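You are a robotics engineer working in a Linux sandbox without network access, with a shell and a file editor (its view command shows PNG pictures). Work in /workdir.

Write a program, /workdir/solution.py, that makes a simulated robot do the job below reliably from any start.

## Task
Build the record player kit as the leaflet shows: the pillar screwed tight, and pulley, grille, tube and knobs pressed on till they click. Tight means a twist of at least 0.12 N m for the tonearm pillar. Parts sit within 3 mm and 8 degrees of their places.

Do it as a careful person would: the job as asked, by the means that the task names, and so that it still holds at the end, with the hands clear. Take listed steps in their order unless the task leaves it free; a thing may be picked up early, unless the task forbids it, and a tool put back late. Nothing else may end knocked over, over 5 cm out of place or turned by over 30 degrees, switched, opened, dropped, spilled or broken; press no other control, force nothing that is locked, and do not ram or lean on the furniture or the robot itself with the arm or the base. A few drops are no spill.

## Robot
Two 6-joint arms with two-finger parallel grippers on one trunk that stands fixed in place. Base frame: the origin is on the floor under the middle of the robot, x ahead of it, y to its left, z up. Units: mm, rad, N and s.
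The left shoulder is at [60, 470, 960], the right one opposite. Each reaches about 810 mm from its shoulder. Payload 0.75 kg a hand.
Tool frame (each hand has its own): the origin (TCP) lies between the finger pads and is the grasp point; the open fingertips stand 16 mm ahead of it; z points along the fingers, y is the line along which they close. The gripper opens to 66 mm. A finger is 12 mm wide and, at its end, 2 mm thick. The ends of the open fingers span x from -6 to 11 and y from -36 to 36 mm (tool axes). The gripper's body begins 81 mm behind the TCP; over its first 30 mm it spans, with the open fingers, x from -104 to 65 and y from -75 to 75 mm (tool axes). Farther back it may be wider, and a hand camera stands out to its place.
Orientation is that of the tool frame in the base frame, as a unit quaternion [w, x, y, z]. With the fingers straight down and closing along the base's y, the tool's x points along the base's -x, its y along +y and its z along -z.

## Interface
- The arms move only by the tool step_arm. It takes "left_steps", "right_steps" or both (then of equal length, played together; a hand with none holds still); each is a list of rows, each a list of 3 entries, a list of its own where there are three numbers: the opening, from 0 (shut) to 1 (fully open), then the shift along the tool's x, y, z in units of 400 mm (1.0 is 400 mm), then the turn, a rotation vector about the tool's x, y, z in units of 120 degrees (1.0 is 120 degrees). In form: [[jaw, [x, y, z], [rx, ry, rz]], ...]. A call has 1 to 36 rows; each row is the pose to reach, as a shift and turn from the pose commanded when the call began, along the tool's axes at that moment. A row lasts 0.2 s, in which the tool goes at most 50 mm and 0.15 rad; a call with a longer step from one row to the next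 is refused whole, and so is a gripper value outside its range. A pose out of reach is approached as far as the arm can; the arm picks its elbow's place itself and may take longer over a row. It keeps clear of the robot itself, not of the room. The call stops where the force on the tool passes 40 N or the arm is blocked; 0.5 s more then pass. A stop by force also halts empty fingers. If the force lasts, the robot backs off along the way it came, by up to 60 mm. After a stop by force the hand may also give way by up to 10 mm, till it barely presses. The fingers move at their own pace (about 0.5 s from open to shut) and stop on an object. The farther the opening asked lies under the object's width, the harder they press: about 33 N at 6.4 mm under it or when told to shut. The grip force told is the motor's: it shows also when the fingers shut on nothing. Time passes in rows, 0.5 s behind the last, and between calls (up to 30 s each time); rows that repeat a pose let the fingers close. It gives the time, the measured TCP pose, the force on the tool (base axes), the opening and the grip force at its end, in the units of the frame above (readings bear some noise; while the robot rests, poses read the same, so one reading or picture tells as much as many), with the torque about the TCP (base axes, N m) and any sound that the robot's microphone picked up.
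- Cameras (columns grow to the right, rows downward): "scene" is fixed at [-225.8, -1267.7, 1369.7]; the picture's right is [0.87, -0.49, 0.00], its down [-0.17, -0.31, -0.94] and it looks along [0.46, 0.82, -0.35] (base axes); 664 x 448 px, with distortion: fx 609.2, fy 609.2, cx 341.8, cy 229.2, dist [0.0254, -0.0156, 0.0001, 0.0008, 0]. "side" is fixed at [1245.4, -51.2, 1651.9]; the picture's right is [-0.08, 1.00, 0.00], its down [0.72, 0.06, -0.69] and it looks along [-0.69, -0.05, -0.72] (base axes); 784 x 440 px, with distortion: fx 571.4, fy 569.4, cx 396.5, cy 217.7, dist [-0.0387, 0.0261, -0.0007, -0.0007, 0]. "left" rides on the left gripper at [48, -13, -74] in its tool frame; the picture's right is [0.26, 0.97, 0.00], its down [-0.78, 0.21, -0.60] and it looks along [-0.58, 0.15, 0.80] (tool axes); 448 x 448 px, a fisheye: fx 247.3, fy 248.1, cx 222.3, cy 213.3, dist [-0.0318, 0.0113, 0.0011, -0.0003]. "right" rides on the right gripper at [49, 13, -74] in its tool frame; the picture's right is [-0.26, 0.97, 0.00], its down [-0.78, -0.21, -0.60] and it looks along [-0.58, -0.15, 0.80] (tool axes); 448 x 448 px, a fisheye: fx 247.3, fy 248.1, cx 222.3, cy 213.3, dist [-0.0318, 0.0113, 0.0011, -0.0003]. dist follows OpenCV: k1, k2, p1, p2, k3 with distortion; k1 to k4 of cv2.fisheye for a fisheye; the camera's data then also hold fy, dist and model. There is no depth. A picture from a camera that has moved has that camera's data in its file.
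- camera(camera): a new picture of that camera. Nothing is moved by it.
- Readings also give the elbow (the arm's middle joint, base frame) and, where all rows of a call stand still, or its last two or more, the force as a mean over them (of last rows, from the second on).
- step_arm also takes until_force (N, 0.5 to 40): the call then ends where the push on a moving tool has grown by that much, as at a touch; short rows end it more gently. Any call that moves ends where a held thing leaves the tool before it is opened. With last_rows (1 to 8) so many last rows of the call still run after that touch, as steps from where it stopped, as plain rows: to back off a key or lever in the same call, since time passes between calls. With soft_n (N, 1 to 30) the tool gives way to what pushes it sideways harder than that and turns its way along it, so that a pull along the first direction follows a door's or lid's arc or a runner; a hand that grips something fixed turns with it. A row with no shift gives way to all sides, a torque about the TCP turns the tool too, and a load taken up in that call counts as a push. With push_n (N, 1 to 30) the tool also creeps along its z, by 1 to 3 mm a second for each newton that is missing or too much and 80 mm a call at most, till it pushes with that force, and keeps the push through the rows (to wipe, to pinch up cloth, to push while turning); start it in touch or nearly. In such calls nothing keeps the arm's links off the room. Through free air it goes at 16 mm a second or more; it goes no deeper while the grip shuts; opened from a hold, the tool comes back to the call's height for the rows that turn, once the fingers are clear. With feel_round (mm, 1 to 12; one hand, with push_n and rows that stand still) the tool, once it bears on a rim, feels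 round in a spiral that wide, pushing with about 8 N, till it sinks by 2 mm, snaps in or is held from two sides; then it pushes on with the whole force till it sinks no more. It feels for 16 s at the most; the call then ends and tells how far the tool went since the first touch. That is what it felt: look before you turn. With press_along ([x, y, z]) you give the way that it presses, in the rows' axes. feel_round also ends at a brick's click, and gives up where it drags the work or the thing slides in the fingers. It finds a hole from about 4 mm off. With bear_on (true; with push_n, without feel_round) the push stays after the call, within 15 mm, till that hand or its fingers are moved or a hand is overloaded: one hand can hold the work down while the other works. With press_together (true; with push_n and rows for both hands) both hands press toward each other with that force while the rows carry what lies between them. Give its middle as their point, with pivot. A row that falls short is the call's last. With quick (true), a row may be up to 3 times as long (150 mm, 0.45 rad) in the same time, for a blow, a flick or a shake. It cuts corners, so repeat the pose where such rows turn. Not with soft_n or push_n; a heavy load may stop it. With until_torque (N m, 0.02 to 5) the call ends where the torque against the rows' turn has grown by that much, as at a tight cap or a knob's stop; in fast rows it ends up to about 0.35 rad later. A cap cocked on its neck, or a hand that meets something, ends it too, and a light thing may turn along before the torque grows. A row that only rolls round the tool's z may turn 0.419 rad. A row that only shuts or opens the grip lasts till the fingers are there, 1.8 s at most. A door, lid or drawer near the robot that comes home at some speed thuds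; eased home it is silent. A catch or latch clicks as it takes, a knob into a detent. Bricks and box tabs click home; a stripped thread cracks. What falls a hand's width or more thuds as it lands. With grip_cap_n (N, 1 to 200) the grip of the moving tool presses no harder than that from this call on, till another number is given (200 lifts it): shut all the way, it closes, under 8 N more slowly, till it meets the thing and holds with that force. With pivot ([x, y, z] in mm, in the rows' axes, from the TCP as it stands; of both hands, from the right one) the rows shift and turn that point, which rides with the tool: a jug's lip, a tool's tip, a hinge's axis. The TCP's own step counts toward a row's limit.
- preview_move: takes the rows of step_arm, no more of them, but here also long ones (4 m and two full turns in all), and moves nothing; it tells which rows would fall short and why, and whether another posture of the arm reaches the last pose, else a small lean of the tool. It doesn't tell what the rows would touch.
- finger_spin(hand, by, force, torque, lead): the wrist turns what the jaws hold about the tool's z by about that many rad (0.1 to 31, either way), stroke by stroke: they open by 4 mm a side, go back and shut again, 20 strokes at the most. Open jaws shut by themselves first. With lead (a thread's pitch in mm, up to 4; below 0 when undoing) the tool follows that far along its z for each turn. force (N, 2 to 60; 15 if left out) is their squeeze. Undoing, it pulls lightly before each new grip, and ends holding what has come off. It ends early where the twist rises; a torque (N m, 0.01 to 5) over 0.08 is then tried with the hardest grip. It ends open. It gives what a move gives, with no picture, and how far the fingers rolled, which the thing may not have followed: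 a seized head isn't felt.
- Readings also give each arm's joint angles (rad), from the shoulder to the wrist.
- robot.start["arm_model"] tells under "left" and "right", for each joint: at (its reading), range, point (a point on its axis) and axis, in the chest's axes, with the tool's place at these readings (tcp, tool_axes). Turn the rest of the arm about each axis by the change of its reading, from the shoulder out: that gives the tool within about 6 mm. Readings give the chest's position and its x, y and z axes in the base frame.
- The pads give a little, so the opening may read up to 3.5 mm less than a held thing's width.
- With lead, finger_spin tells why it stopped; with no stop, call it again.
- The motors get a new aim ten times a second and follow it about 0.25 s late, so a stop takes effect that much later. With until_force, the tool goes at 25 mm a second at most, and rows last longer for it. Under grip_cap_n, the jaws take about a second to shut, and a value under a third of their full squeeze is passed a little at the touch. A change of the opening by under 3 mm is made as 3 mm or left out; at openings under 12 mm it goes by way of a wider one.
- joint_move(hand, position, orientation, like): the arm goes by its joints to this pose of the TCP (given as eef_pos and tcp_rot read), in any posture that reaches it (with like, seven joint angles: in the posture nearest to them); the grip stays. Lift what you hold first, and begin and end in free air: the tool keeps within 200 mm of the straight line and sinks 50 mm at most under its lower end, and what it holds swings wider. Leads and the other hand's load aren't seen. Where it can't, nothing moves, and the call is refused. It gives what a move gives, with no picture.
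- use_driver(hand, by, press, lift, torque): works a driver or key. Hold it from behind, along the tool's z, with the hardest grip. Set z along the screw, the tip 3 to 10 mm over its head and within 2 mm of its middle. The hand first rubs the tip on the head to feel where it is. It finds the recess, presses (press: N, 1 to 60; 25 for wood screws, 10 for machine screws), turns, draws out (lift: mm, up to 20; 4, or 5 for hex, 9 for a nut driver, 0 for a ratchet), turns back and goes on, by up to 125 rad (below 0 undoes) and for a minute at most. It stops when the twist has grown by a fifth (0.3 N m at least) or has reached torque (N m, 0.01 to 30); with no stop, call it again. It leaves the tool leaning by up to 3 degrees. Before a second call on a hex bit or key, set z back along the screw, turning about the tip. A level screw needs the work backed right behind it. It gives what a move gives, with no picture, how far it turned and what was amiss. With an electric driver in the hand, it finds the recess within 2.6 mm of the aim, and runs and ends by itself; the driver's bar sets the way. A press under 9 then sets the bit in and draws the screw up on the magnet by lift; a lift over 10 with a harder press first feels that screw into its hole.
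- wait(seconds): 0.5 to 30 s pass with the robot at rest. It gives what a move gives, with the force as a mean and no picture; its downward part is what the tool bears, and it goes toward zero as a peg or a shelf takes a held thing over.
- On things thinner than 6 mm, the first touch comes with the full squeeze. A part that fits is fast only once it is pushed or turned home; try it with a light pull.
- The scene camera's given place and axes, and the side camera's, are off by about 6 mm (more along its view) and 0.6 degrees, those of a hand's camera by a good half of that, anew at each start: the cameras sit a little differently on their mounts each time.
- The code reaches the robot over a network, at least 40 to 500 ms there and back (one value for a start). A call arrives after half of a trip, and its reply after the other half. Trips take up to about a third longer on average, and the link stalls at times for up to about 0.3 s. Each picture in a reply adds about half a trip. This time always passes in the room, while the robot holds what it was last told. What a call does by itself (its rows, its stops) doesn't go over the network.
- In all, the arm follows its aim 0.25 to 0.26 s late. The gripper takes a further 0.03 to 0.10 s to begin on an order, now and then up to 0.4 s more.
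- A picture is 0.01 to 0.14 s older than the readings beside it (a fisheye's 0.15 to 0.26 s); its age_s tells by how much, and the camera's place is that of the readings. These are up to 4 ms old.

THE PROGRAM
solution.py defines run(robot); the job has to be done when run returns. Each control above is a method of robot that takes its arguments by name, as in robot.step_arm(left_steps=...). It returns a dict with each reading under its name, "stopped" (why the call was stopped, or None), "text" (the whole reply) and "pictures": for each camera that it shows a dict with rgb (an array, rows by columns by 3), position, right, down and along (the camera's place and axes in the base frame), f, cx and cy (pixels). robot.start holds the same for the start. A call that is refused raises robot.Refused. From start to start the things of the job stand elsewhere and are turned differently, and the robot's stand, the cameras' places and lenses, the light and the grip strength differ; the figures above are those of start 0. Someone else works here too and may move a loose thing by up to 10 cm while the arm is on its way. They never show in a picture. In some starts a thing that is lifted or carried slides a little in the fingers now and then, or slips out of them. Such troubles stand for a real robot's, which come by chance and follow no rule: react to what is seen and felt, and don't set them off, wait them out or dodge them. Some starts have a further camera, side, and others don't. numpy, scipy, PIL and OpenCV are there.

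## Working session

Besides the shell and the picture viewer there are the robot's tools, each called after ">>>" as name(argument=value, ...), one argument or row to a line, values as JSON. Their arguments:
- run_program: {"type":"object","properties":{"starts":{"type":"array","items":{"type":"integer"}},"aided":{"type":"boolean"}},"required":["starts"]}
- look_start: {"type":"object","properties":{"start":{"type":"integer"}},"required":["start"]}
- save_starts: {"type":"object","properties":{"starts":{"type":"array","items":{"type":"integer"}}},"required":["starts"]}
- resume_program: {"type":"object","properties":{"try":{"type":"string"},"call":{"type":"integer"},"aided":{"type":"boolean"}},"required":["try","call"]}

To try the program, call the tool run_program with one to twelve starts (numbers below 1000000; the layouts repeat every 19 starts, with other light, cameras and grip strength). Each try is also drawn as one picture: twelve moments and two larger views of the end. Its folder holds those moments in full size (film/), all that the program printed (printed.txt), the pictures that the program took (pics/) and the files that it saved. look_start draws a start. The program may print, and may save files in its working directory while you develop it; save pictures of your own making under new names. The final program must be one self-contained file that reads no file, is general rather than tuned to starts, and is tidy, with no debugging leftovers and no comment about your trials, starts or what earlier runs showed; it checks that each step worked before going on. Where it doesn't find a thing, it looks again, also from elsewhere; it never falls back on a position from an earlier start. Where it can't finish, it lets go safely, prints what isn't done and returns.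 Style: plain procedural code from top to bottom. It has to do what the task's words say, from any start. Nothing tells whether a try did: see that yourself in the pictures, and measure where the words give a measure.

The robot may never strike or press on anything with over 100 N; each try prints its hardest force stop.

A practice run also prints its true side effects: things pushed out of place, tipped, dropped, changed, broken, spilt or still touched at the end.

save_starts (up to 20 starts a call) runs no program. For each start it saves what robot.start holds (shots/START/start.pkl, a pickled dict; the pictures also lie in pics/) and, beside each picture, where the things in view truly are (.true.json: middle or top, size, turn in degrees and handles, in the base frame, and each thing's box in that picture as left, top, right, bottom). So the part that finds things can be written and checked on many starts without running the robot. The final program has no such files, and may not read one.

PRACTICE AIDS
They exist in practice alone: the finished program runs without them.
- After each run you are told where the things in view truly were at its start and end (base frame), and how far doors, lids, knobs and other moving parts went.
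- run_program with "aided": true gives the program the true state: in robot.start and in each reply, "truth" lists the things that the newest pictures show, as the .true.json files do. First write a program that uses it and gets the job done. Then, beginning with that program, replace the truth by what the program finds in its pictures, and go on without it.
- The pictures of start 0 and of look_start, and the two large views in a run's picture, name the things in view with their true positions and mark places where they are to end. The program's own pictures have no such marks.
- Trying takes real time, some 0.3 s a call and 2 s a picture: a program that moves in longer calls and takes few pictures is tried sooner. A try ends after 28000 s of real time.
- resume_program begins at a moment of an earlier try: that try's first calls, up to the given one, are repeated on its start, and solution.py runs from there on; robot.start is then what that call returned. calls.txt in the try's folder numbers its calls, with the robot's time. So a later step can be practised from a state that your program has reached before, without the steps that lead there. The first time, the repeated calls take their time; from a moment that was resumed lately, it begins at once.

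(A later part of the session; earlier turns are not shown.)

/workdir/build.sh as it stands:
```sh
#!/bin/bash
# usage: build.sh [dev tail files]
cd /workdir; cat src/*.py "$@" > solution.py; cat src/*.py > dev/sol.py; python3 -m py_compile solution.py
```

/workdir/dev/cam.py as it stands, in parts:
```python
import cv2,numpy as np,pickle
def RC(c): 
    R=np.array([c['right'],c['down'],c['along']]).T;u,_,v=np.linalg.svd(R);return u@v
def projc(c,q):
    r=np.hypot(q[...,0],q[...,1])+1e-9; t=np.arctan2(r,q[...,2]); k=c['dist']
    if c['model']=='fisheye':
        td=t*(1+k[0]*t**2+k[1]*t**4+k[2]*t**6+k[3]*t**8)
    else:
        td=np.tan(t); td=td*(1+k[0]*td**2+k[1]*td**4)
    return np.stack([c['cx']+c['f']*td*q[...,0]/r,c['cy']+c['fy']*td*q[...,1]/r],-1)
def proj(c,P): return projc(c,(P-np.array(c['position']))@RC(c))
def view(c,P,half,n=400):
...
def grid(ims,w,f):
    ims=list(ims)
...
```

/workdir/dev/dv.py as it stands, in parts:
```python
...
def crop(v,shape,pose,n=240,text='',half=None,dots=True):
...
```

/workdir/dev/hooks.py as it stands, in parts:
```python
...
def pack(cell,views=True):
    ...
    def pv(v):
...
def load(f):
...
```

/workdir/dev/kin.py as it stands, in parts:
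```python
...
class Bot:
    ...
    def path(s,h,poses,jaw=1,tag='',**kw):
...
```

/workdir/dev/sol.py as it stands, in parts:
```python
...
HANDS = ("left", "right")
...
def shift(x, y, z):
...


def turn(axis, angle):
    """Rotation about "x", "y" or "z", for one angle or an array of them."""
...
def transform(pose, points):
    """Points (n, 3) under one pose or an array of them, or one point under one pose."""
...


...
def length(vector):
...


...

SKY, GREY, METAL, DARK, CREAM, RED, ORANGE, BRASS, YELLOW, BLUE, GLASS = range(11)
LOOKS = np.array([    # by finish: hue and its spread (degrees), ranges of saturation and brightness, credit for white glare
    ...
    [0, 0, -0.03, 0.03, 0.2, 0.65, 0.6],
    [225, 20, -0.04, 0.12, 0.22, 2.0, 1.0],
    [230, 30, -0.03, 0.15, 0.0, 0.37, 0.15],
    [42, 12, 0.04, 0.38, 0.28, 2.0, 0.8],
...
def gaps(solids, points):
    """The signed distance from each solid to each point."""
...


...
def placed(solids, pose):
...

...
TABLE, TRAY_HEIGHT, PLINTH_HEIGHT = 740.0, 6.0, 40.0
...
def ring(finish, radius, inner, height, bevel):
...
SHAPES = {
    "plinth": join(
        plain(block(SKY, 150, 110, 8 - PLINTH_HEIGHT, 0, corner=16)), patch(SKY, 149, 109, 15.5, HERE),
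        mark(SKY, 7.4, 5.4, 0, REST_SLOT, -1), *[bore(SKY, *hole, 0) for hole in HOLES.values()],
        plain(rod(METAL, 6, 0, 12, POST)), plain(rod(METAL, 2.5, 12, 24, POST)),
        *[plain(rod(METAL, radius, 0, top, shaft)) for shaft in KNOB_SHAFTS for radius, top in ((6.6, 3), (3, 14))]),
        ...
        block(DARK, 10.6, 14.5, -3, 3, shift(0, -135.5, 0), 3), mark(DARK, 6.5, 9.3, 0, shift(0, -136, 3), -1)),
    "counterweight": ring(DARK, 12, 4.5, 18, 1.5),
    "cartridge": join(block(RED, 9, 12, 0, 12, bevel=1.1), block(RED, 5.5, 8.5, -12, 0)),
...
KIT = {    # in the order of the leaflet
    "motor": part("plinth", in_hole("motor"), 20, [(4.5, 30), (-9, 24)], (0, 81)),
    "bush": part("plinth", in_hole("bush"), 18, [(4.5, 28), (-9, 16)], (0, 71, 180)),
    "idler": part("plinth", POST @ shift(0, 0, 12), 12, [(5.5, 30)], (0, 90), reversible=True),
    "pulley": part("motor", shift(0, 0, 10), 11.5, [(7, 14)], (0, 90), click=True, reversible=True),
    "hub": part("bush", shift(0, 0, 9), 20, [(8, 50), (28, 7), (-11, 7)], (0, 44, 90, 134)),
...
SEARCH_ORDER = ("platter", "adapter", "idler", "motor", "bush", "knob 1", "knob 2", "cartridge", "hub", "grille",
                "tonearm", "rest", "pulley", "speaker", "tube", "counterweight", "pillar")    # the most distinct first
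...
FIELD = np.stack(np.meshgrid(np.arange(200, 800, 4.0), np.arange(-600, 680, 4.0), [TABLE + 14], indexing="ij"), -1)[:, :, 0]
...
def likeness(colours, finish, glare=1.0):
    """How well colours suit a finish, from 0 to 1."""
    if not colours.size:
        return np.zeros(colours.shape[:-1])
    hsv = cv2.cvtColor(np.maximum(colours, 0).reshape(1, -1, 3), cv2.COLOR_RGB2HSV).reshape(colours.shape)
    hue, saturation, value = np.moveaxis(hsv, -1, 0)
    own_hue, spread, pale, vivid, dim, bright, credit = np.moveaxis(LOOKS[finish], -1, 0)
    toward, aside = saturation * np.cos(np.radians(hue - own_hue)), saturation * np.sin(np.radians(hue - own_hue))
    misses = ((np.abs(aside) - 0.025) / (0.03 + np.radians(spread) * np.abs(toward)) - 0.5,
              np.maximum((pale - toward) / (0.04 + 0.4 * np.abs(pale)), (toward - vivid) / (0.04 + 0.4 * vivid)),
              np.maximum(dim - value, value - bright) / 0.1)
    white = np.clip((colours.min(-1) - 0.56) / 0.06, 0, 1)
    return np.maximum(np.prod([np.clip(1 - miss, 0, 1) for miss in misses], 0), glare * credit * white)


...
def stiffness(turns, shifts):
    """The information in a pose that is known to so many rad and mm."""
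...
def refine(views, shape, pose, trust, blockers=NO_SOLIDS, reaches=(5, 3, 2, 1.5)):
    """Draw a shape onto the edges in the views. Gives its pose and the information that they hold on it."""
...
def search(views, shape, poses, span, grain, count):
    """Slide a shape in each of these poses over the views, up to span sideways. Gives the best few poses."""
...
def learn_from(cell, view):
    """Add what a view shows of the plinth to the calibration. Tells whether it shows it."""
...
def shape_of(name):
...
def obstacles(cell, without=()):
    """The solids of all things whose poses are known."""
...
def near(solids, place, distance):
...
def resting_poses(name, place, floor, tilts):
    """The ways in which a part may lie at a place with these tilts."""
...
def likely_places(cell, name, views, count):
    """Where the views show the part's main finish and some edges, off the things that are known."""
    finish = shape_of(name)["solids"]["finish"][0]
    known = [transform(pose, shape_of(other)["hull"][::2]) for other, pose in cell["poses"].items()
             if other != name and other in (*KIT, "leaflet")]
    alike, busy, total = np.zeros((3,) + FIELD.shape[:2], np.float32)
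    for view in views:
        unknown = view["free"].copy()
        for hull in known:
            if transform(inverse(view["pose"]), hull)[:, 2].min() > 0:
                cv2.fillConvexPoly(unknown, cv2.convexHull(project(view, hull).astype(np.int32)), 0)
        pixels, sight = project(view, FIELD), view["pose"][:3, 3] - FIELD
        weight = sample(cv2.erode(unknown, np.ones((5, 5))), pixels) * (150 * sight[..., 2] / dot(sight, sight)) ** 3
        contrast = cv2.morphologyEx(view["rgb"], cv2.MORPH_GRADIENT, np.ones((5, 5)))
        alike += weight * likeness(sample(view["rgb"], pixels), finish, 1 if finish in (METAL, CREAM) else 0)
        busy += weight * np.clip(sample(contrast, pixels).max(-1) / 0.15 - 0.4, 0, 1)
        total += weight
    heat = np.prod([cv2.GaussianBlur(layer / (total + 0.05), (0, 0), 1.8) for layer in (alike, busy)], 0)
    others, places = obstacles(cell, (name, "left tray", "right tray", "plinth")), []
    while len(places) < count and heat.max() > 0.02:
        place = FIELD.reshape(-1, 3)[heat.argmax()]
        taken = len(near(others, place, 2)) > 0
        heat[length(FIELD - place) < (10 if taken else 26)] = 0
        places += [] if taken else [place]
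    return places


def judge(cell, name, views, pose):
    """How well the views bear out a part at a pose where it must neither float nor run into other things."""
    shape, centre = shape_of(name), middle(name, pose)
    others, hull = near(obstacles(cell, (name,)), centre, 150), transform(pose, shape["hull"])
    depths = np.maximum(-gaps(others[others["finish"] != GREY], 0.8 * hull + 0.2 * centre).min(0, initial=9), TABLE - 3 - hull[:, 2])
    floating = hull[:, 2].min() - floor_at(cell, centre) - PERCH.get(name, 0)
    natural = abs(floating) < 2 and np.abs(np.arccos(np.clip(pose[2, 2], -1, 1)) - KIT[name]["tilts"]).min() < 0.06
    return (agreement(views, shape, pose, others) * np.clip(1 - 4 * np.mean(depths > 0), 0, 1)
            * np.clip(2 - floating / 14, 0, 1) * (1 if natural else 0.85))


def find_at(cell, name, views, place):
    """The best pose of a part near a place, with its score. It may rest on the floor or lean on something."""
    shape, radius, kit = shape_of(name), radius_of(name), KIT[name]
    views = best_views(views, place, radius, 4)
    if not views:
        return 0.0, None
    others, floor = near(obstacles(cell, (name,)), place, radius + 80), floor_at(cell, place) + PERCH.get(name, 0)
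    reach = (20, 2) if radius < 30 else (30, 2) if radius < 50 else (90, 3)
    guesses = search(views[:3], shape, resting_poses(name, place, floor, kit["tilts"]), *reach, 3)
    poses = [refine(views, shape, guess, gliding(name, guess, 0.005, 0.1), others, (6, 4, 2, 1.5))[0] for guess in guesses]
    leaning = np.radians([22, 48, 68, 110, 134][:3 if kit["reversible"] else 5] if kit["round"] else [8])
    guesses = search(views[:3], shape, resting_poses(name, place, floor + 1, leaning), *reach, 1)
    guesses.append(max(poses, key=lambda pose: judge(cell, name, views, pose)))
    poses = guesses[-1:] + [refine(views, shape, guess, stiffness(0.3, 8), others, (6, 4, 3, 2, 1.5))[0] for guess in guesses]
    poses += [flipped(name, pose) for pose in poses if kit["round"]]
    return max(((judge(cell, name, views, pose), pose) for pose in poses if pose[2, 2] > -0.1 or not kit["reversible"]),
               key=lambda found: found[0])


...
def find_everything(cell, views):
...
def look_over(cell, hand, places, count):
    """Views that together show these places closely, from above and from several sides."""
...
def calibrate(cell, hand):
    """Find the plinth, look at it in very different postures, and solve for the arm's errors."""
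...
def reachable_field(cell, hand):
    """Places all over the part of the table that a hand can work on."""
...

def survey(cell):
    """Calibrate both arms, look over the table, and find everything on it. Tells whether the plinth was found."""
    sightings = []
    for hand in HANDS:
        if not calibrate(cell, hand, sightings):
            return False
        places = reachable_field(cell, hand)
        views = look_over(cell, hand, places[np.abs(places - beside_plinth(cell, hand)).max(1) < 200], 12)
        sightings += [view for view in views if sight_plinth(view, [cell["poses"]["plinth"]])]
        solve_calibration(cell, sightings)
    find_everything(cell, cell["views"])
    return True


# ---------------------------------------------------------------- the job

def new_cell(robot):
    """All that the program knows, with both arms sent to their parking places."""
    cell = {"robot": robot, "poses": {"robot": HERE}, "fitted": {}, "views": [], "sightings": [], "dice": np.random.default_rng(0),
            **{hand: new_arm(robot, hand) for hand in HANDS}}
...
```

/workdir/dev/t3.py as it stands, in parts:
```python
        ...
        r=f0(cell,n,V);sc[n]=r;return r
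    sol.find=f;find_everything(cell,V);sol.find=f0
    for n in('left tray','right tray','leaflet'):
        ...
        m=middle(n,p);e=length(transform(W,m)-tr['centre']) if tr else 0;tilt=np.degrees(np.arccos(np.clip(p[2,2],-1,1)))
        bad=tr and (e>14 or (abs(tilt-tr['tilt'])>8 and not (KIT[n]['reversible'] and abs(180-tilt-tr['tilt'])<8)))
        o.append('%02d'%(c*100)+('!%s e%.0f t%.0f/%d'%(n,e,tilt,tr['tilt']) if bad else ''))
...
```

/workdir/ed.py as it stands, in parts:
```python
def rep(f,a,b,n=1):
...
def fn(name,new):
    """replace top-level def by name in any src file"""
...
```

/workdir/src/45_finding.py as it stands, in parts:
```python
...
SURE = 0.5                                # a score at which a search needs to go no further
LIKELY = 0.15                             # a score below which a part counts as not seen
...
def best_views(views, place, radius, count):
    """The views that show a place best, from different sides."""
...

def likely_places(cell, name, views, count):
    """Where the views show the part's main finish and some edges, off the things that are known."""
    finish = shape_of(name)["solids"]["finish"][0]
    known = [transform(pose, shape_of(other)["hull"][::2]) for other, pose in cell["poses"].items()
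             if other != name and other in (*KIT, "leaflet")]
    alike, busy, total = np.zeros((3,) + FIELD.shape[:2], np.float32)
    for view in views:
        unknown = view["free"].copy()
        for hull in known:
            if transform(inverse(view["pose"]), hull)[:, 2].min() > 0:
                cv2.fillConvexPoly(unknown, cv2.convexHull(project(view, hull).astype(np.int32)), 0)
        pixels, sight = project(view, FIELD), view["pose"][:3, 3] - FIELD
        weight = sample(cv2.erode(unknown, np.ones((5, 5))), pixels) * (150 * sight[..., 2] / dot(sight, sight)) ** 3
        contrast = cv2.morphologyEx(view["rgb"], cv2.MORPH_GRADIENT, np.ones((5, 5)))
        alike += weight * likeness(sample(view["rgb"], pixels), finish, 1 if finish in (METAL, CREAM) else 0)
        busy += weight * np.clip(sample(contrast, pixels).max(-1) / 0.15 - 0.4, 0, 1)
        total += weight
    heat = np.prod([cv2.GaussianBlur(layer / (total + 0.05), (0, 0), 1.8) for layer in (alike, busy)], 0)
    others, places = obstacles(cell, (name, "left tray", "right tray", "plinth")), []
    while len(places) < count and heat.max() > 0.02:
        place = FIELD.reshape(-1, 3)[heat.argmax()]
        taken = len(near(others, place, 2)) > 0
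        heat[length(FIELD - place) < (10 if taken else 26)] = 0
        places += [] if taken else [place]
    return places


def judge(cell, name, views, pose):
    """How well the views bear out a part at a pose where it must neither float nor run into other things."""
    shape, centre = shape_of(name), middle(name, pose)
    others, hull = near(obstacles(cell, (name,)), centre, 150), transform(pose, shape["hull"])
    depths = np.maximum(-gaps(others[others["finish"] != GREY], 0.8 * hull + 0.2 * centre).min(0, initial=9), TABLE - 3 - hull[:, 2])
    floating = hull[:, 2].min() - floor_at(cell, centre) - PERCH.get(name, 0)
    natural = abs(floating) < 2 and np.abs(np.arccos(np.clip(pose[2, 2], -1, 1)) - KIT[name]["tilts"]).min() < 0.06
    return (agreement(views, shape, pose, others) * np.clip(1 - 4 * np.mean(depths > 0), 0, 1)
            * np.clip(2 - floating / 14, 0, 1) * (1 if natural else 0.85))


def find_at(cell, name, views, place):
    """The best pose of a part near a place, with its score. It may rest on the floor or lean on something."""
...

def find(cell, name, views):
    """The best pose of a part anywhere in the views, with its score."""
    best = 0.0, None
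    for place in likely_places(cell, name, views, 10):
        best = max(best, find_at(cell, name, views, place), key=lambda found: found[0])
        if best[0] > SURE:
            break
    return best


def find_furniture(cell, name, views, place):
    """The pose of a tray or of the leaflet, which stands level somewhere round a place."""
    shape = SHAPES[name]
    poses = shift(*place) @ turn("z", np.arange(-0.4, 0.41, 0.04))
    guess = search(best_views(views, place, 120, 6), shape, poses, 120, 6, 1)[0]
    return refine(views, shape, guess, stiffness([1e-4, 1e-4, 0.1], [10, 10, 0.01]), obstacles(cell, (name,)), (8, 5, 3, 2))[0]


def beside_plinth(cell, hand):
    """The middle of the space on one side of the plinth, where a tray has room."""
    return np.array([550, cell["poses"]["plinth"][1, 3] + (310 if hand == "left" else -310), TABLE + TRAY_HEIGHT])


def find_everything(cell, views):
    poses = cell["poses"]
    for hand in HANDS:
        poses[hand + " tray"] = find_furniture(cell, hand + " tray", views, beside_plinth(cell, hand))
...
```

```bash
cd /workdir && python3 - <<'E'
from ed import *
rep('20','SKY, GREY, METAL, DARK, CREAM, RED, ORANGE, BRASS, YELLOW, BLUE, GLASS = range(11)','SKY, GREY, METAL, STEEL, DARK, CREAM, RED, ORANGE, BRASS, YELLOW, BLUE, GLASS = range(12)')
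rep('20','''    [225, 20, -0.04, 0.12, 0.22, 2.0, 1.0],
''','''    [170, 40, -0.06, 0.12, 0.2, 2.0, 1.0],
    [250, 30, -0.05, 0.2, 0.0, 0.42, 0.8],
''')
rep('25','ring(DARK, 12, 4.5, 18, 1.5)','ring(STEEL, 12, 4.5, 18, 1.5)')
rep('45','''    others, hull = near(obstacles(cell, (name,)), centre, 150), transform(pose, shape["hull"])
    depths = np.maximum(-gaps(others[others["finish"] != GREY], 0.8 * hull + 0.2 * centre).min(0, initial=9), TABLE - 3 - hull[:, 2])
    floating = hull[:, 2].min() - floor_at''','''    others, body = near(obstacles(cell, (name,)), centre, 150), shape["solids"][:1]
    core = transform(pose, 0.75 * shape["hull"][gaps(body, shape["hull"])[0] < 0.1] + 0.25 * body["frame"][0, :3, 3])
    depths = np.maximum(-gaps(others, core).min(0, initial=9), TABLE - 2 - core[:, 2])
    floating = transform(pose, shape["hull"])[:, 2].min() - floor_at''')
rep('45','(0, 0), 1.8) for layer','(0, 0), max(1.8, body["half"].max() / 10)) for layer')
rep('45','''    finish = shape_of(name)["solids"]["finish"][0]
''','''    body = shape_of(name)["solids"][0]
    finish = body["finish"]
''')
rep('45','else (90, 3)','else (110, 3)')
rep('45','''    leaning = np.radians([22, 48, 68, 110, 134][:3 if kit["reversible"] else 5] if kit["round"] else [8])
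    guesses = search(views[:3], shape, resting_poses(name, place, floor + 1, leaning), *reach, 1)
''','''    leaning = np.radians([22, 50, 76, 104, 130][:3 if kit["reversible"] else 5] if kit["round"] else [8])
    guesses = [search(views[:3], shape, resting_poses(name, place, floor + rise, tilts), *reach, 1)[0]
               for rise, tilts in ((1, leaning), (11, kit["tilts"]))]
''')
E
./build.sh dev/tail_survey.py; cd dev; sed -i "s/bad=tr and (e>14 or (/bad=tr and (e>14 or (n!='counterweight' and /" t3.py; export OMP_NUM_THREADS=1; python3 t3.py 0 1 2 3 4 5 > /tmp/a & python3 t3.py 6 7 8 9 10 11; wait; cat /tmp/a
```

```text
6 107s 548,279,-1 552,-339,-1 726,-14,-1 48 53 61 22 34 51 48 46 34!hub e4 t136/44 49 36 42 44 45 36 44 23
7 79s 552,278,0 548,-340,0 727,-40,0 56 48 59 36 53 60 47 31 53 47 36 39 52 55 35 35 25
8 83s 551,413,0 550,-189,0 727,68,0 52 61 72 34 61 56 62 44 43 60 31 45 53 50 28 45 21
9 74s 547,406,2 549,-240,0 730,68,0 57 44 59 37 52 51 43 31 41 49 31 45 40 44 22 20 24
10 90s 546,276,0 551,-340,0 725,3,-1 55 50 51 33 52 46 39 39 42 40 36 47 31 47 30 34 22
11 83s 550,380,0 549,-239,0 730,70,0 56 56 65 33 57 55 56 46 33!hub e4 t176/4 47 37 50 50 56 29 37 21
0 94s 550,379,0 550,-240,0 731,65,0 51 40 69 27 30 48 48 47 42 37 38 48 40 34 34 24 23
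1 83s 550,279,0 551,-340,0 732,-29,1 57 53 67 33 69 57 54 37 40 51 35 42 44 53 36 43 21
2 92s 561,276,0 551,-340,0 730,-29,0 57 49 67 34 54 51 53 41 44!hub e4 t136/44 48 39 53 25 43 33 10!counterweight e512 t77/0 16
3 81s 548,280,0 552,-339,0 732,-27,0 58 55 65 31 50 55 53 50 42!hub e4 t136/43 47 36 53 64 47 35 10!counterweight e194 t90/101 29
4 62s 551,329,0 549,-290,0 730,19,0 56 55 66 38 53 56 48 49 41 34 34 34 50 57 26 39 20
5 67s 549,380,0 550,-239,0 731,69,-1 58 50 66 30 56 53 57 47 44 55 37 43 38 59 35 40 27
```

```bash
cd /workdir && python3 - <<'E'
from ed import *
rep('30','''    own_hue, spread, pale''','''    saturation = saturation * np.minimum(value / 0.3, 1)
    own_hue, spread, pale''')
rep('45','''* np.clip(2 - floating / 14, 0, 1) *''','''* np.interp(floating, [-12, -7, 14, 28], [0, 1, 1, 0]) *''')
rep('45','''    others, places = obstacles(cell, (name, "left tray", "right tray", "plinth")), []
    while len(places) < count and heat.max() > 0.02:
        place = FIELD.reshape(-1, 3)[heat.argmax()]
        taken = len(near(others, place, 2)) > 0
        heat[length(FIELD - place) < (10 if taken else 26)] = 0
        places += [] if taken else [place]
    return places
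''','''    others = obstacles(cell, (name, "left tray", "right tray", "plinth"))
    while heat.max() > 0.02:
        place = FIELD.reshape(-1, 3)[heat.argmax()]
        taken = len(near(others, place, 2)) > 0
        if not taken:
            yield place, heat.max()
        heat[length(FIELD - place) < (10 if taken else max(26, body["half"].max()))] = 0
''')
rep('45','def likely_places(cell, name, views, count):','def likely_places(cell, name, views):')
rep('45','off the things that are known."""','off the things that are known, and how strongly."""')
fn('find','''
def find(cell, name, views):
    """The best pose of a part anywhere in the views, with its score."""
    best, enough = (0.0, None), 0.0
    for place, heat in itertools.islice(likely_places(cell, name, views), 10):
        if best[0] > SURE or heat < enough:
            break
        found = find_at(cell, name, views, place)
        if found[0] > best[0]:
            best, enough = found, 1.8 * found[0] * heat
    return best
''')
s=open('src/45_finding.py').read()
s=s[:s.index('def find_furniture')]+'''def find_furniture(cell, name, views, place):
    """The pose of a tray or of the leaflet, which stands level somewhere round a place."""
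    shape = SHAPES[name]
    poses = shift(*place) @ turn("z", np.arange(-0.4, 0.41, 0.04))
    guess = search(best_views(views, np.array(place), 120, 6), shape, poses, 180, 6, 1)[0]
    return refine(views, shape, guess, stiffness([1e-4, 1e-4, 0.1], [10, 10, 0.01]), obstacles(cell, (name,)), (8, 5, 3, 2))[0]


def find_parts(cell, names, views):
    for name in SEARCH_ORDER:
        if name in names:
            cell["poses"].pop(name, None)
            score, pose = find(cell, name, views)
            if score > LIKELY:
                cell["poses"][name] = pose
'''
open('src/45_finding.py','w').write(s)
fn('survey','''
def survey(cell):
    """Calibrate both arms, look over the table, and find everything on it. Tells whether the plinth was found."""
    poses = cell["poses"]
    for hand, side in zip(HANDS, (1, -1)):
        if not calibrate(cell, hand):
            return False
        places, tray = reachable_field(cell, hand), hand + " tray"
        for view in look_over(cell, hand, places, 5):
            learn_from(cell, view)
        poses[tray] = find_furniture(cell, tray, cell["views"], (550, poses["plinth"][1, 3] + 310 * side, TABLE + TRAY_HEIGHT))
        poses["leaflet"] = find_furniture(cell, "leaflet", cell["views"], (730, poses["plinth"][1, 3], TABLE))
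        for view in look_over(cell, hand, places[gaps(placed(SHAPES[tray]["solids"], poses[tray]), places)[0] < 70], 9):
            learn_from(cell, view)
    for name in ("left tray", "right tray", "leaflet"):
        poses[name] = find_furniture(cell, name, cell["views"], poses[name][:3, 3])
    find_parts(cell, KIT, cell["views"])
    return True
''')
E
cat > dev/tail_survey.py <<'E'


def find_parts(cell, names, views): pass
def run(robot):
    import sys,pickle;sys.path.insert(0,'/workdir/dev');import hooks
    cell=new_cell(robot);truth={}
    cam=robot.camera
    def camera(camera):
        r=cam(camera=camera);truth.update({t['name']: t for t in r['truth']});return r
    robot.camera=camera
    ok=survey(cell);cell['truth']=list(truth.values());print(ok,cell['reply']['clock'])
    pickle.dump(hooks.pack(cell),open('cell.pkl','wb'))
E
./build.sh dev/tail_survey.py
```

```text
(no output)
```

>>> run_program(
  starts=[12,13,14,15,16,17,18],
  aided=true,
)

```text
start 12: the program ran to its end; ended at 215 s after 133 calls; force stops 0; side effects: none; picture: runs/009_start12/film.png
truly, at the start (base frame, mm): player plinth middle [550.0, 20.0, 772.0], turned -90.0 degrees; brass bearing bush middle [464.0, 415.0, 759.0], turned 160.0 degrees; small motor middle [449.0, 243.0, 767.0], turned -84.0 degrees; rubber idler wheel middle [515.0, -383.0, 751.0], turned -90.0 degrees; drive hub middle [436.0, 359.0, 770.0], turned 154.0 degrees; turntable platter middle [600.0, 344.0, 765.0], turned 6.0 degrees; singles adapter middle [454.0, -393.0, 751.0], turned 19.0 degrees; forked arm rest middle [590.0, -260.0, 782.0], turned -90.0 degrees; tonearm middle [547.0, -195.0, 764.0], turned -90.0 degrees; counterweight middle [671.0, -173.0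, 758.0], turned -147.0 degrees; pickup cartridge middle [625.0, -240.0, 758.0], turned 169.0 degrees; small speaker middle [665.0, -383.0, 758.0], turned -90.0 degrees; motor pulley middle [515.0, -320.0, 753.0], turned -90.0 degrees; tonearm pillar middle [595.0, -149.0, 751.0], turned 80.0 degrees; speaker grille middle [590.0, -383.0, 753.0], turned -90.0 degrees; amplifier tube middle [563.0, -307.0, 757.0], turned 56.0 degrees
truly, at the end (base frame, mm): player plinth middle [550.0, 20.0, 772.0], turned -90.0 degrees; brass bearing bush middle [464.0, 415.0, 759.0], turned 160.0 degrees; small motor middle [449.0, 243.0, 767.0], turned -84.0 degrees; rubber idler wheel middle [515.0, -383.0, 751.0], turned -90.0 degrees; drive hub middle [436.0, 359.0, 770.0], turned 154.0 degrees; turntable platter middle [600.0, 344.0, 765.0], turned 6.0 degrees; singles adapter middle [454.0, -393.0, 751.0], turned 19.0 degrees; forked arm rest middle [590.0, -260.0, 782.0], turned -90.0 degrees; tonearm middle [547.0, -195.0, 764.0], turned -90.0 degrees; counterweight middle [671.0, -173.0, 758.0], turned -147.0 degrees; pickup cartridge middle [625.0, -240.0, 758.0], turned 169.0 degrees; small speaker middle [665.0, -383.0, 758.0], turned -90.0 degrees; motor pulley middle [515.0, -320.0, 753.0], turned -90.0 degrees; tonearm pillar middle [595.0, -149.0, 751.0], turned 80.0 degrees; speaker grille middle [590.0, -383.0, 753.0], turned -90.0 degrees; amplifier tube middle [563.0, -307.0, 757.0], turned 56.0 degrees
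True 214.4

start 13: the program ran to its end; ended at 182 s after 130 calls; force stops 0; side effects: none; picture: runs/009_start13/film.png
truly, at the start (base frame, mm): player plinth middle [551.0, -21.0, 772.0], turned -91.0 degrees; brass bearing bush middle [458.0, 223.0, 763.0], turned 174.0 degrees; small motor middle [472.0, 320.0, 766.0], turned 93.0 degrees; rubber idler wheel middle [508.0, -307.0, 754.0], turned 53.0 degrees; drive hub middle [409.0, 335.0, 776.0], turned 88.0 degrees; turntable platter middle [598.0, 299.0, 765.0], turned -4.0 degrees; singles adapter middle [504.0, -374.0, 751.0], turned -132.0 degrees; forked arm rest middle [590.0, -310.0, 782.0], turned -90.0 degrees; tonearm middle [547.0, -245.0, 764.0], turned -90.0 degrees; counterweight middle [569.0, -183.0, 749.0], turned -6.0 degrees; pickup cartridge middle [740.0, -318.0, 748.0], turned -29.0 degrees; small speaker middle [717.0, -438.0, 755.0], turned -46.0 degrees; motor pulley middle [631.0, -339.0, 753.0], turned 99.0 degrees; tonearm pillar middle [625.0, -288.0, 757.0], turned 143.0 degrees; speaker grille middle [614.0, -414.0, 753.0], turned 148.0 degrees; amplifier tube middle [744.0, -375.0, 751.0], turned 179.0 degrees
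truly, at the end (base frame, mm): player plinth middle [551.0, -21.0, 772.0], turned -91.0 degrees; brass bearing bush middle [458.0, 223.0, 763.0], turned 174.0 degrees; small motor middle [472.0, 320.0, 766.0], turned 93.0 degrees; rubber idler wheel middle [508.0, -307.0, 754.0], turned 53.0 degrees; drive hub middle [409.0, 335.0, 776.0], turned 88.0 degrees; turntable platter middle [598.0, 299.0, 765.0], turned -4.0 degrees; singles adapter middle [504.0, -374.0, 751.0], turned -132.0 degrees; forked arm rest middle [590.0, -310.0, 782.0], turned -90.0 degrees; tonearm middle [547.0, -245.0, 764.0], turned -90.0 degrees; counterweight middle [569.0, -183.0, 749.0], turned -6.0 degrees; pickup cartridge middle [740.0, -318.0, 748.0], turned -29.0 degrees; small speaker middle [717.0, -438.0, 755.0], turned -46.0 degrees; motor pulley middle [631.0, -339.0, 753.0], turned 99.0 degrees; tonearm pillar middle [625.0, -288.0, 757.0], turned 143.0 degrees; speaker grille middle [614.0, -414.0, 753.0], turned 148.0 degrees; amplifier tube middle [744.0, -375.0, 751.0], turned 179.0 degrees
True 182.1

start 14: the program ran to its end; ended at 217 s after 131 calls; force stops 0; side effects: none; picture: runs/009_start14/film.png
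truly, at the start (base frame, mm): player plinth middle [550.0, -30.0, 772.0], turned -90.0 degrees; brass bearing bush middle [387.0, 363.0, 752.0], turned 116.0 degrees; small motor middle [495.0, 137.0, 761.0], turned -105.0 degrees; rubber idler wheel middle [508.0, -407.0, 751.0], turned -84.0 degrees; drive hub middle [372.0, 214.0, 764.0], turned 112.0 degrees; turntable platter middle [600.0, 280.0, 765.0], turned 0.0 degrees; singles adapter middle [443.0, -420.0, 751.0], turned 90.0 degrees; forked arm rest middle [590.0, -310.0, 782.0], turned -90.0 degrees; tonearm middle [547.0, -245.0, 764.0], turned -90.0 degrees; counterweight middle [632.0, -323.0, 758.0], turned -99.0 degrees; pickup cartridge middle [620.0, -195.0, 751.0], turned 69.0 degrees; small speaker middle [665.0, -433.0, 758.0], turned -90.0 degrees; motor pulley middle [545.0, -205.0, 747.0], turned -76.0 degrees; tonearm pillar middle [715.0, -384.0, 755.0], turned -50.0 degrees; speaker grille middle [590.0, -433.0, 753.0], turned -90.0 degrees; amplifier tube middle [521.0, -268.0, 756.0], turned 120.0 degrees
truly, at the end (base frame, mm): player plinth middle [550.0, -30.0, 772.0], turned -90.0 degrees; brass bearing bush middle [387.0, 363.0, 752.0], turned 116.0 degrees; small motor middle [495.0, 137.0, 761.0], turned -105.0 degrees; rubber idler wheel middle [508.0, -407.0, 751.0], turned -84.0 degrees; drive hub middle [372.0, 214.0, 764.0], turned 112.0 degrees; turntable platter middle [600.0, 280.0, 765.0], turned 0.0 degrees; singles adapter middle [443.0, -420.0, 751.0], turned 90.0 degrees; forked arm rest middle [590.0, -310.0, 782.0], turned -90.0 degrees; tonearm middle [547.0, -245.0, 764.0], turned -90.0 degrees; counterweight middle [632.0, -323.0, 758.0], turned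 -99.0 degrees; pickup cartridge middle [620.0, -195.0, 751.0], turned 69.0 degrees; small speaker middle [665.0, -433.0, 758.0], turned -90.0 degrees; motor pulley middle [545.0, -205.0, 747.0], turned -76.0 degrees; tonearm pillar middle [715.0, -384.0, 755.0], turned -50.0 degrees; speaker grille middle [590.0, -433.0, 753.0], turned -90.0 degrees; amplifier tube middle [521.0, -268.0, 756.0], turned 120.0 degrees
True 217.0

start 15: the program ran to its end; ended at 188 s after 130 calls; force stops 0; side effects: none; picture: runs/009_start15/film.png
truly, at the start (base frame, mm): player plinth middle [550.0, 20.0, 772.0], turned -90.0 degrees; brass bearing bush middle [464.0, 404.0, 759.0], turned 47.0 degrees; small motor middle [619.0, 195.0, 755.0], turned -160.0 degrees; rubber idler wheel middle [531.0, -358.0, 751.0], turned 57.0 degrees; drive hub middle [388.0, 340.0, 766.0], turned -106.0 degrees; turntable platter middle [588.0, 340.0, 765.0], turned 1.0 degrees; singles adapter middle [405.0, -378.0, 751.0], turned -24.0 degrees; forked arm rest middle [590.0, -260.0, 782.0], turned -90.0 degrees; tonearm middle [547.0, -195.0, 764.0], turned -90.0 degrees; counterweight middle [629.0, -143.0, 749.0], turned -4.0 degrees; pickup cartridge middle [555.0, -266.0, 758.0], turned 0.0 degrees; small speaker middle [665.0, -383.0, 758.0], turned -90.0 degrees; motor pulley middle [709.0, -227.0, 747.0], turned 117.0 degrees; tonearm pillar middle [632.0, -310.0, 757.0], turned 146.0 degrees; speaker grille middle [590.0, -383.0, 753.0], turned -90.0 degrees; amplifier tube middle [727.0, -321.0, 751.0], turned -66.0 degrees
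truly, at the end (base frame, mm): player plinth middle [550.0, 20.0, 772.0], turned -90.0 degrees; brass bearing bush middle [464.0, 404.0, 759.0], turned 47.0 degrees; small motor middle [619.0, 195.0, 755.0], turned -160.0 degrees; rubber idler wheel middle [531.0, -358.0, 751.0], turned 57.0 degrees; drive hub middle [388.0, 340.0, 766.0], turned -106.0 degrees; turntable platter middle [588.0, 340.0, 765.0], turned 1.0 degrees; singles adapter middle [405.0, -378.0, 751.0], turned -24.0 degrees; forked arm rest middle [590.0, -260.0, 782.0], turned -90.0 degrees; tonearm middle [547.0, -195.0, 764.0], turned -90.0 degrees; counterweight middle [629.0, -143.0, 749.0], turned -4.0 degrees; pickup cartridge middle [555.0, -266.0, 758.0], turned 0.0 degrees; small speaker middle [665.0, -383.0, 758.0], turned -90.0 degrees; motor pulley middle [709.0, -227.0, 747.0], turned 117.0 degrees; tonearm pillar middle [632.0, -310.0, 757.0], turned 146.0 degrees; speaker grille middle [590.0, -383.0, 753.0], turned -90.0 degrees; amplifier tube middle [727.0, -321.0, 751.0], turned -66.0 degrees
True 187.6

start 16: the program ran to its end; ended at 234 s after 133 calls; force stops 0; side effects: none; picture: runs/009_start16/film.png
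truly, at the start (base frame, mm): player plinth middle [550.0, 20.0, 772.0], turned -90.0 degrees; brass bearing bush middle [409.0, 432.0, 759.0], turned -11.0 degrees; small motor middle [410.0, 179.0, 755.0], turned 13.0 degrees; rubber idler wheel middle [521.0, -357.0, 751.0], turned 85.0 degrees; drive hub middle [473.0, 302.0, 770.0], turned 91.0 degrees; turntable platter middle [595.0, 323.0, 765.0], turned -3.0 degrees; singles adapter middle [465.0, -373.0, 751.0], turned -29.0 degrees; forked arm rest middle [590.0, -260.0, 782.0], turned -90.0 degrees; tonearm middle [547.0, -195.0, 764.0], turned -90.0 degrees; counterweight middle [695.0, -148.0, 752.0], turned -158.0 degrees; pickup cartridge middle [552.0, -249.0, 758.0], turned -11.0 degrees; small speaker middle [665.0, -383.0, 758.0], turned -90.0 degrees; motor pulley middle [626.0, -149.0, 747.0], turned 178.0 degrees; tonearm pillar middle [677.0, -237.0, 757.0], turned -74.0 degrees; speaker grille middle [590.0, -383.0, 753.0], turned -90.0 degrees; amplifier tube middle [678.0, -284.0, 757.0], turned 180.0 degrees
truly, at the end (base frame, mm): player plinth middle [550.0, 20.0, 772.0], turned -90.0 degrees; brass bearing bush middle [409.0, 432.0, 759.0], turned -11.0 degrees; small motor middle [410.0, 179.0, 755.0], turned 13.0 degrees; rubber idler wheel middle [521.0, -357.0, 751.0], turned 85.0 degrees; drive hub middle [473.0, 302.0, 770.0], turned 91.0 degrees; turntable platter middle [595.0, 323.0, 765.0], turned -3.0 degrees; singles adapter middle [465.0, -373.0, 751.0], turned -29.0 degrees; forked arm rest middle [590.0, -260.0, 782.0], turned -90.0 degrees; tonearm middle [547.0, -195.0, 764.0], turned -90.0 degrees; counterweight middle [695.0, -148.0, 752.0], turned -158.0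 degrees; pickup cartridge middle [552.0, -249.0, 758.0], turned -11.0 degrees; small speaker middle [665.0, -383.0, 758.0], turned -90.0 degrees; motor pulley middle [626.0, -149.0, 747.0], turned 178.0 degrees; tonearm pillar middle [677.0, -237.0, 757.0], turned -74.0 degrees; speaker grille middle [590.0, -383.0, 753.0], turned -90.0 degrees; amplifier tube middle [678.0, -284.0, 757.0], turned 180.0 degrees
True 233.8

start 17: the program ran to its end; ended at 208 s after 130 calls; force stops 0; side effects: none; picture: runs/009_start17/film.png
truly, at the start (base frame, mm): player plinth middle [550.0, -30.0, 772.0], turned -90.0 degrees; brass bearing bush middle [404.0, 379.0, 759.0], turned -4.0 degrees; small motor middle [638.0, 137.0, 761.0], turned -13.0 degrees; rubber idler wheel middle [515.0, -433.0, 751.0], turned -90.0 degrees; drive hub middle [432.0, 324.0, 770.0], turned -160.0 degrees; turntable platter middle [591.0, 282.0, 765.0], turned 3.0 degrees; singles adapter middle [406.0, -468.0, 750.0], turned -165.0 degrees; forked arm rest middle [590.0, -310.0, 782.0], turned -90.0 degrees; tonearm middle [560.0, -248.0, 757.0], turned -110.0 degrees; counterweight middle [515.0, -309.0, 758.0], turned -90.0 degrees; pickup cartridge middle [715.0, -310.0, 750.0], turned 151.0 degrees; small speaker middle [665.0, -433.0, 758.0], turned -90.0 degrees; motor pulley middle [692.0, -228.0, 753.0], turned 95.0 degrees; tonearm pillar middle [550.0, -352.0, 758.0], turned 141.0 degrees; speaker grille middle [590.0, -433.0, 753.0], turned -90.0 degrees; amplifier tube middle [670.0, -335.0, 757.0], turned 47.0 degrees
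truly, at the end (base frame, mm): player plinth middle [550.0, -30.0, 772.0], turned -90.0 degrees; brass bearing bush middle [404.0, 379.0, 759.0], turned -4.0 degrees; small motor middle [638.0, 137.0, 761.0], turned -13.0 degrees; rubber idler wheel middle [515.0, -433.0, 751.0], turned -90.0 degrees; drive hub middle [432.0, 324.0, 770.0], turned -160.0 degrees; turntable platter middle [591.0, 282.0, 765.0], turned 3.0 degrees; singles adapter middle [406.0, -468.0, 750.0], turned -165.0 degrees; forked arm rest middle [590.0, -310.0, 782.0], turned -90.0 degrees; tonearm middle [560.0, -248.0, 757.0], turned -110.0 degrees; counterweight middle [515.0, -309.0, 758.0], turned -90.0 degrees; pickup cartridge middle [715.0, -310.0, 750.0], turned 151.0 degrees; small speaker middle [665.0, -433.0, 758.0], turned -90.0 degrees; motor pulley middle [692.0, -228.0, 753.0], turned 95.0 degrees; tonearm pillar middle [550.0, -352.0, 758.0], turned 141.0 degrees; speaker grille middle [590.0, -433.0, 753.0], turned -90.0 degrees; amplifier tube middle [670.0, -335.0, 757.0], turned 47.0 degrees
True 208.1

start 18: the program ran to its end; ended at 190 s after 129 calls; force stops 0; side effects: none; picture: runs/009_start18/film.png
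truly, at the start (base frame, mm): player plinth middle [506.0, -33.0, 772.0], turned 176.0 degrees; brass bearing bush middle [693.0, 166.0, 759.0], turned 160.0 degrees; small motor middle [488.0, 169.0, 766.0], turned 123.0 degrees; rubber idler wheel middle [510.0, -407.0, 751.0], turned -174.0 degrees; drive hub middle [449.0, 287.0, 777.0], turned -91.0 degrees; turntable platter middle [609.0, 284.0, 765.0], turned -1.0 degrees; singles adapter middle [440.0, -433.0, 751.0], turned -90.0 degrees; forked arm rest middle [590.0, -310.0, 782.0], turned -90.0 degrees; tonearm middle [547.0, -245.0, 764.0], turned -90.0 degrees; counterweight middle [679.0, -241.0, 758.0], turned 114.0 degrees; pickup cartridge middle [677.0, -286.0, 758.0], turned -11.0 degrees; small speaker middle [665.0, -433.0, 758.0], turned -90.0 degrees; motor pulley middle [555.0, -333.0, 753.0], turned 177.0 degrees; tonearm pillar middle [549.0, -292.0, 757.0], turned 2.0 degrees; speaker grille middle [590.0, -433.0, 753.0], turned -90.0 degrees; amplifier tube middle [692.0, -330.0, 757.0], turned -113.0 degrees
truly, at the end (base frame, mm): player plinth middle [506.0, -33.0, 772.0], turned 176.0 degrees; brass bearing bush middle [693.0, 166.0, 759.0], turned 160.0 degrees; small motor middle [488.0, 169.0, 766.0], turned 123.0 degrees; rubber idler wheel middle [510.0, -407.0, 751.0], turned -174.0 degrees; drive hub middle [449.0, 287.0, 777.0], turned -91.0 degrees; turntable platter middle [609.0, 284.0, 765.0], turned -1.0 degrees; singles adapter middle [440.0, -433.0, 751.0], turned -90.0 degrees; forked arm rest middle [590.0, -310.0, 782.0], turned -90.0 degrees; tonearm middle [547.0, -245.0, 764.0], turned -90.0 degrees; counterweight middle [679.0, -241.0, 758.0], turned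 114.0 degrees; pickup cartridge middle [677.0, -286.0, 758.0], turned -11.0 degrees; small speaker middle [665.0, -433.0, 758.0], turned -90.0 degrees; motor pulley middle [555.0, -333.0, 753.0], turned 177.0 degrees; tonearm pillar middle [549.0, -292.0, 757.0], turned 2.0 degrees; speaker grille middle [590.0, -433.0, 753.0], turned -90.0 degrees; amplifier tube middle [692.0, -330.0, 757.0], turned -113.0 degrees
True 189.4
```

```bash
cd /workdir/dev; for s in 12 13 14 15 16 17 18; do cp ../runs/009_start$s/cell.pkl cell$s.pkl; done
python3 - <<'E'
s=open('t3.py').read()
s=s.replace("sol.find=f;find_everything(cell,V);sol.find=f0","""y=cell['poses']['plinth'][1,3]
    for n,pl in(('left tray',(550,y+310,746)),('right tray',(550,y-310,746)),('leaflet',(730,y,740))):
        if n not in cell['poses']: cell['poses'][n]=find_furniture(cell,n,V,pl)
    sol.find=f;find_parts(cell,KIT,V);sol.find=f0""")
open('t3.py','w').write(s)
E
export OMP_NUM_THREADS=1; python3 t3.py 2 3 9 > /tmp/a & python3 t3.py 12 13 14 15 16 17 18; wait; cat /tmp/a
```

```text
12 47s 550,338,5 550,-289,0 730,17,0 49 44 66 32 56 47 42 36 37 38 37 44 45 58 40 45 20
13 53s 550,301,-3 550,-340,0 728,-31,0 51 44 64 37 53 52 49 26 52 40 40 50 32 45 37 15!counterweight e110 t90/90 18!pillar e149 t91/90
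14 51s 550,280,0 550,-339,0 731,-29,0 54 50 74 33 42 53 60 30 46 51 40 55 34 63 36 48 18
15 56s 538,339,0 550,-289,0 722,59,1 53 19 65 36 59 40 35 29 30 38 39 51 18!pulley e357 t72/0 57 41 15 23
16 49s 545,325,-3 550,-289,0 730,19,0 47 51 71 36 63 55 50 49 46 53 39 52 47 65 42 25 25
17 53s 541,280,2 550,-340,0 724,-7,0 49 47 69 31 50 50 47 28 36 42 30!tonearm e1 t13/36 48 32 61 41 40 21
18 58s 559,284,-1 549,-340,0 730,-31,0 54 47 69 34 39 52 53 40 40 45 39 52 55 61 40 45 25
2 50s 561,276,0 551,-340,0 730,-29,0 52 46 67 35 53 51 53 41 43 46 39 55 25 48 34 14 16
3 57s 548,280,0 552,-339,0 732,-27,0 51 55 63 30 50 55 53 49 42!hub e4 t136/43 44 37 55 63 46 37 28 28
9 54s 547,406,2 549,-240,0 730,69,0 53 44 58 38 53 51 43 31 41 47 32 48 40 45 29 30 21
```

View /workdir/v/d12.png

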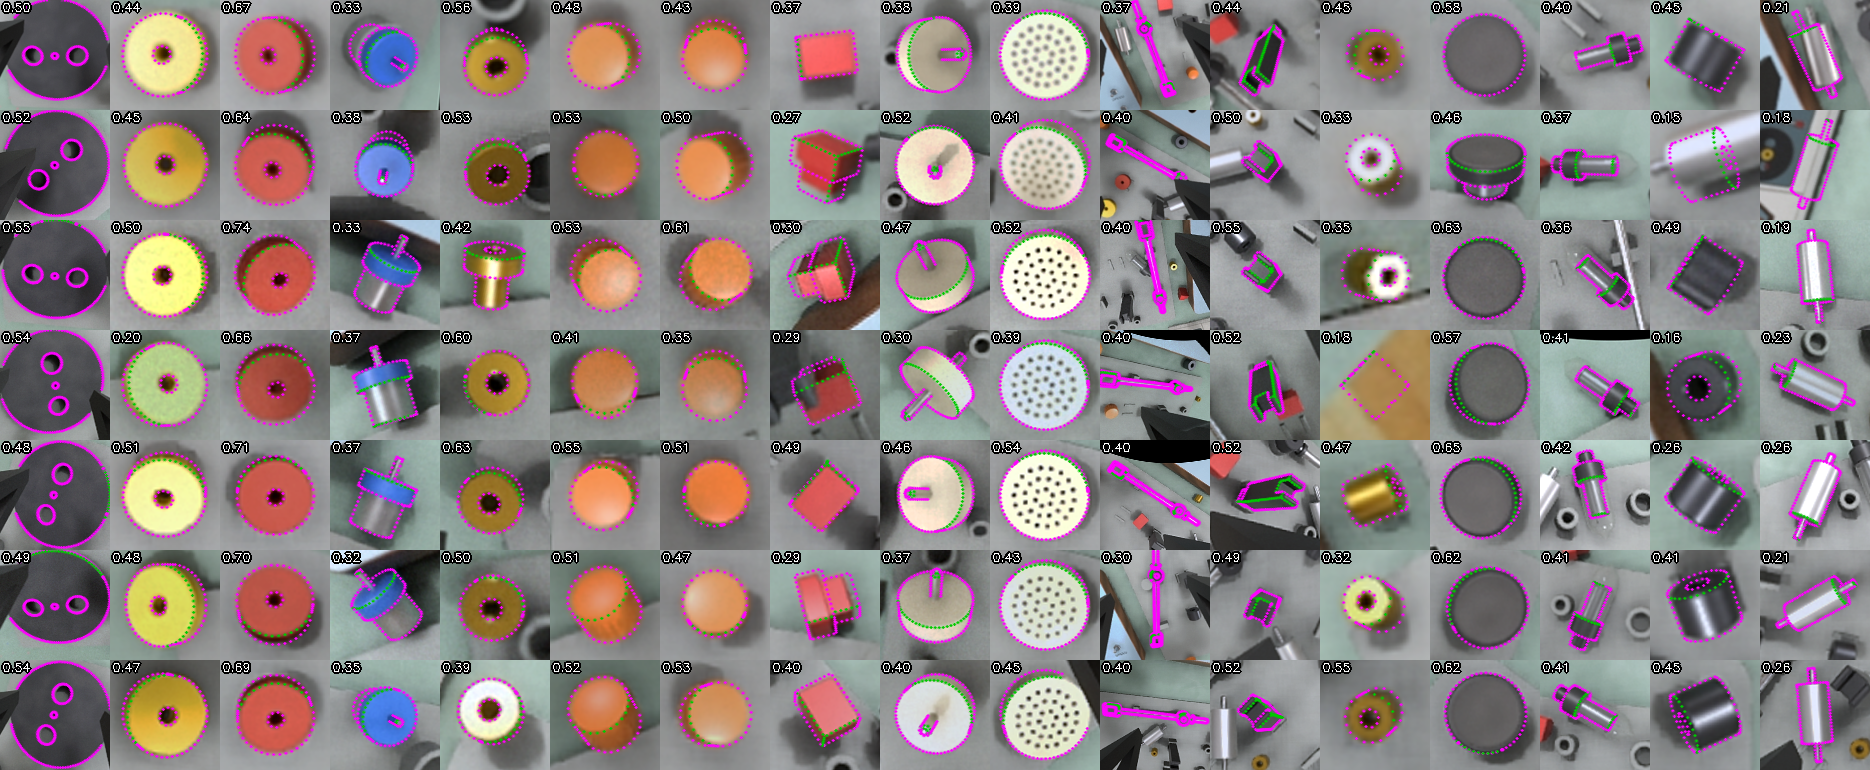

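```bash
cd /workdir/dev; export OMP_NUM_THREADS=1; cat > x.py <<'E'
from dv import *
import hooks
ims=[]
for s in(14,16):
    cell=hooks.load(f'cell{s}.pkl');P=pickle.load(open(f'found{s}.pkl','rb'))
    for y in(-200,200):
        for v in best_views(cell['views'],transform(P['leaflet'],np.array([10,y,10.])),40,2):
            sh=dict(SHAPES['leaflet'],hull=np.array([[10,y,10.]]));ims.append(crop(v,sh,P['leaflet'],400,half=70))
grid(ims,4,'/workdir/v/a.png')
E
python3 x.py
```

```text
(no output)
```

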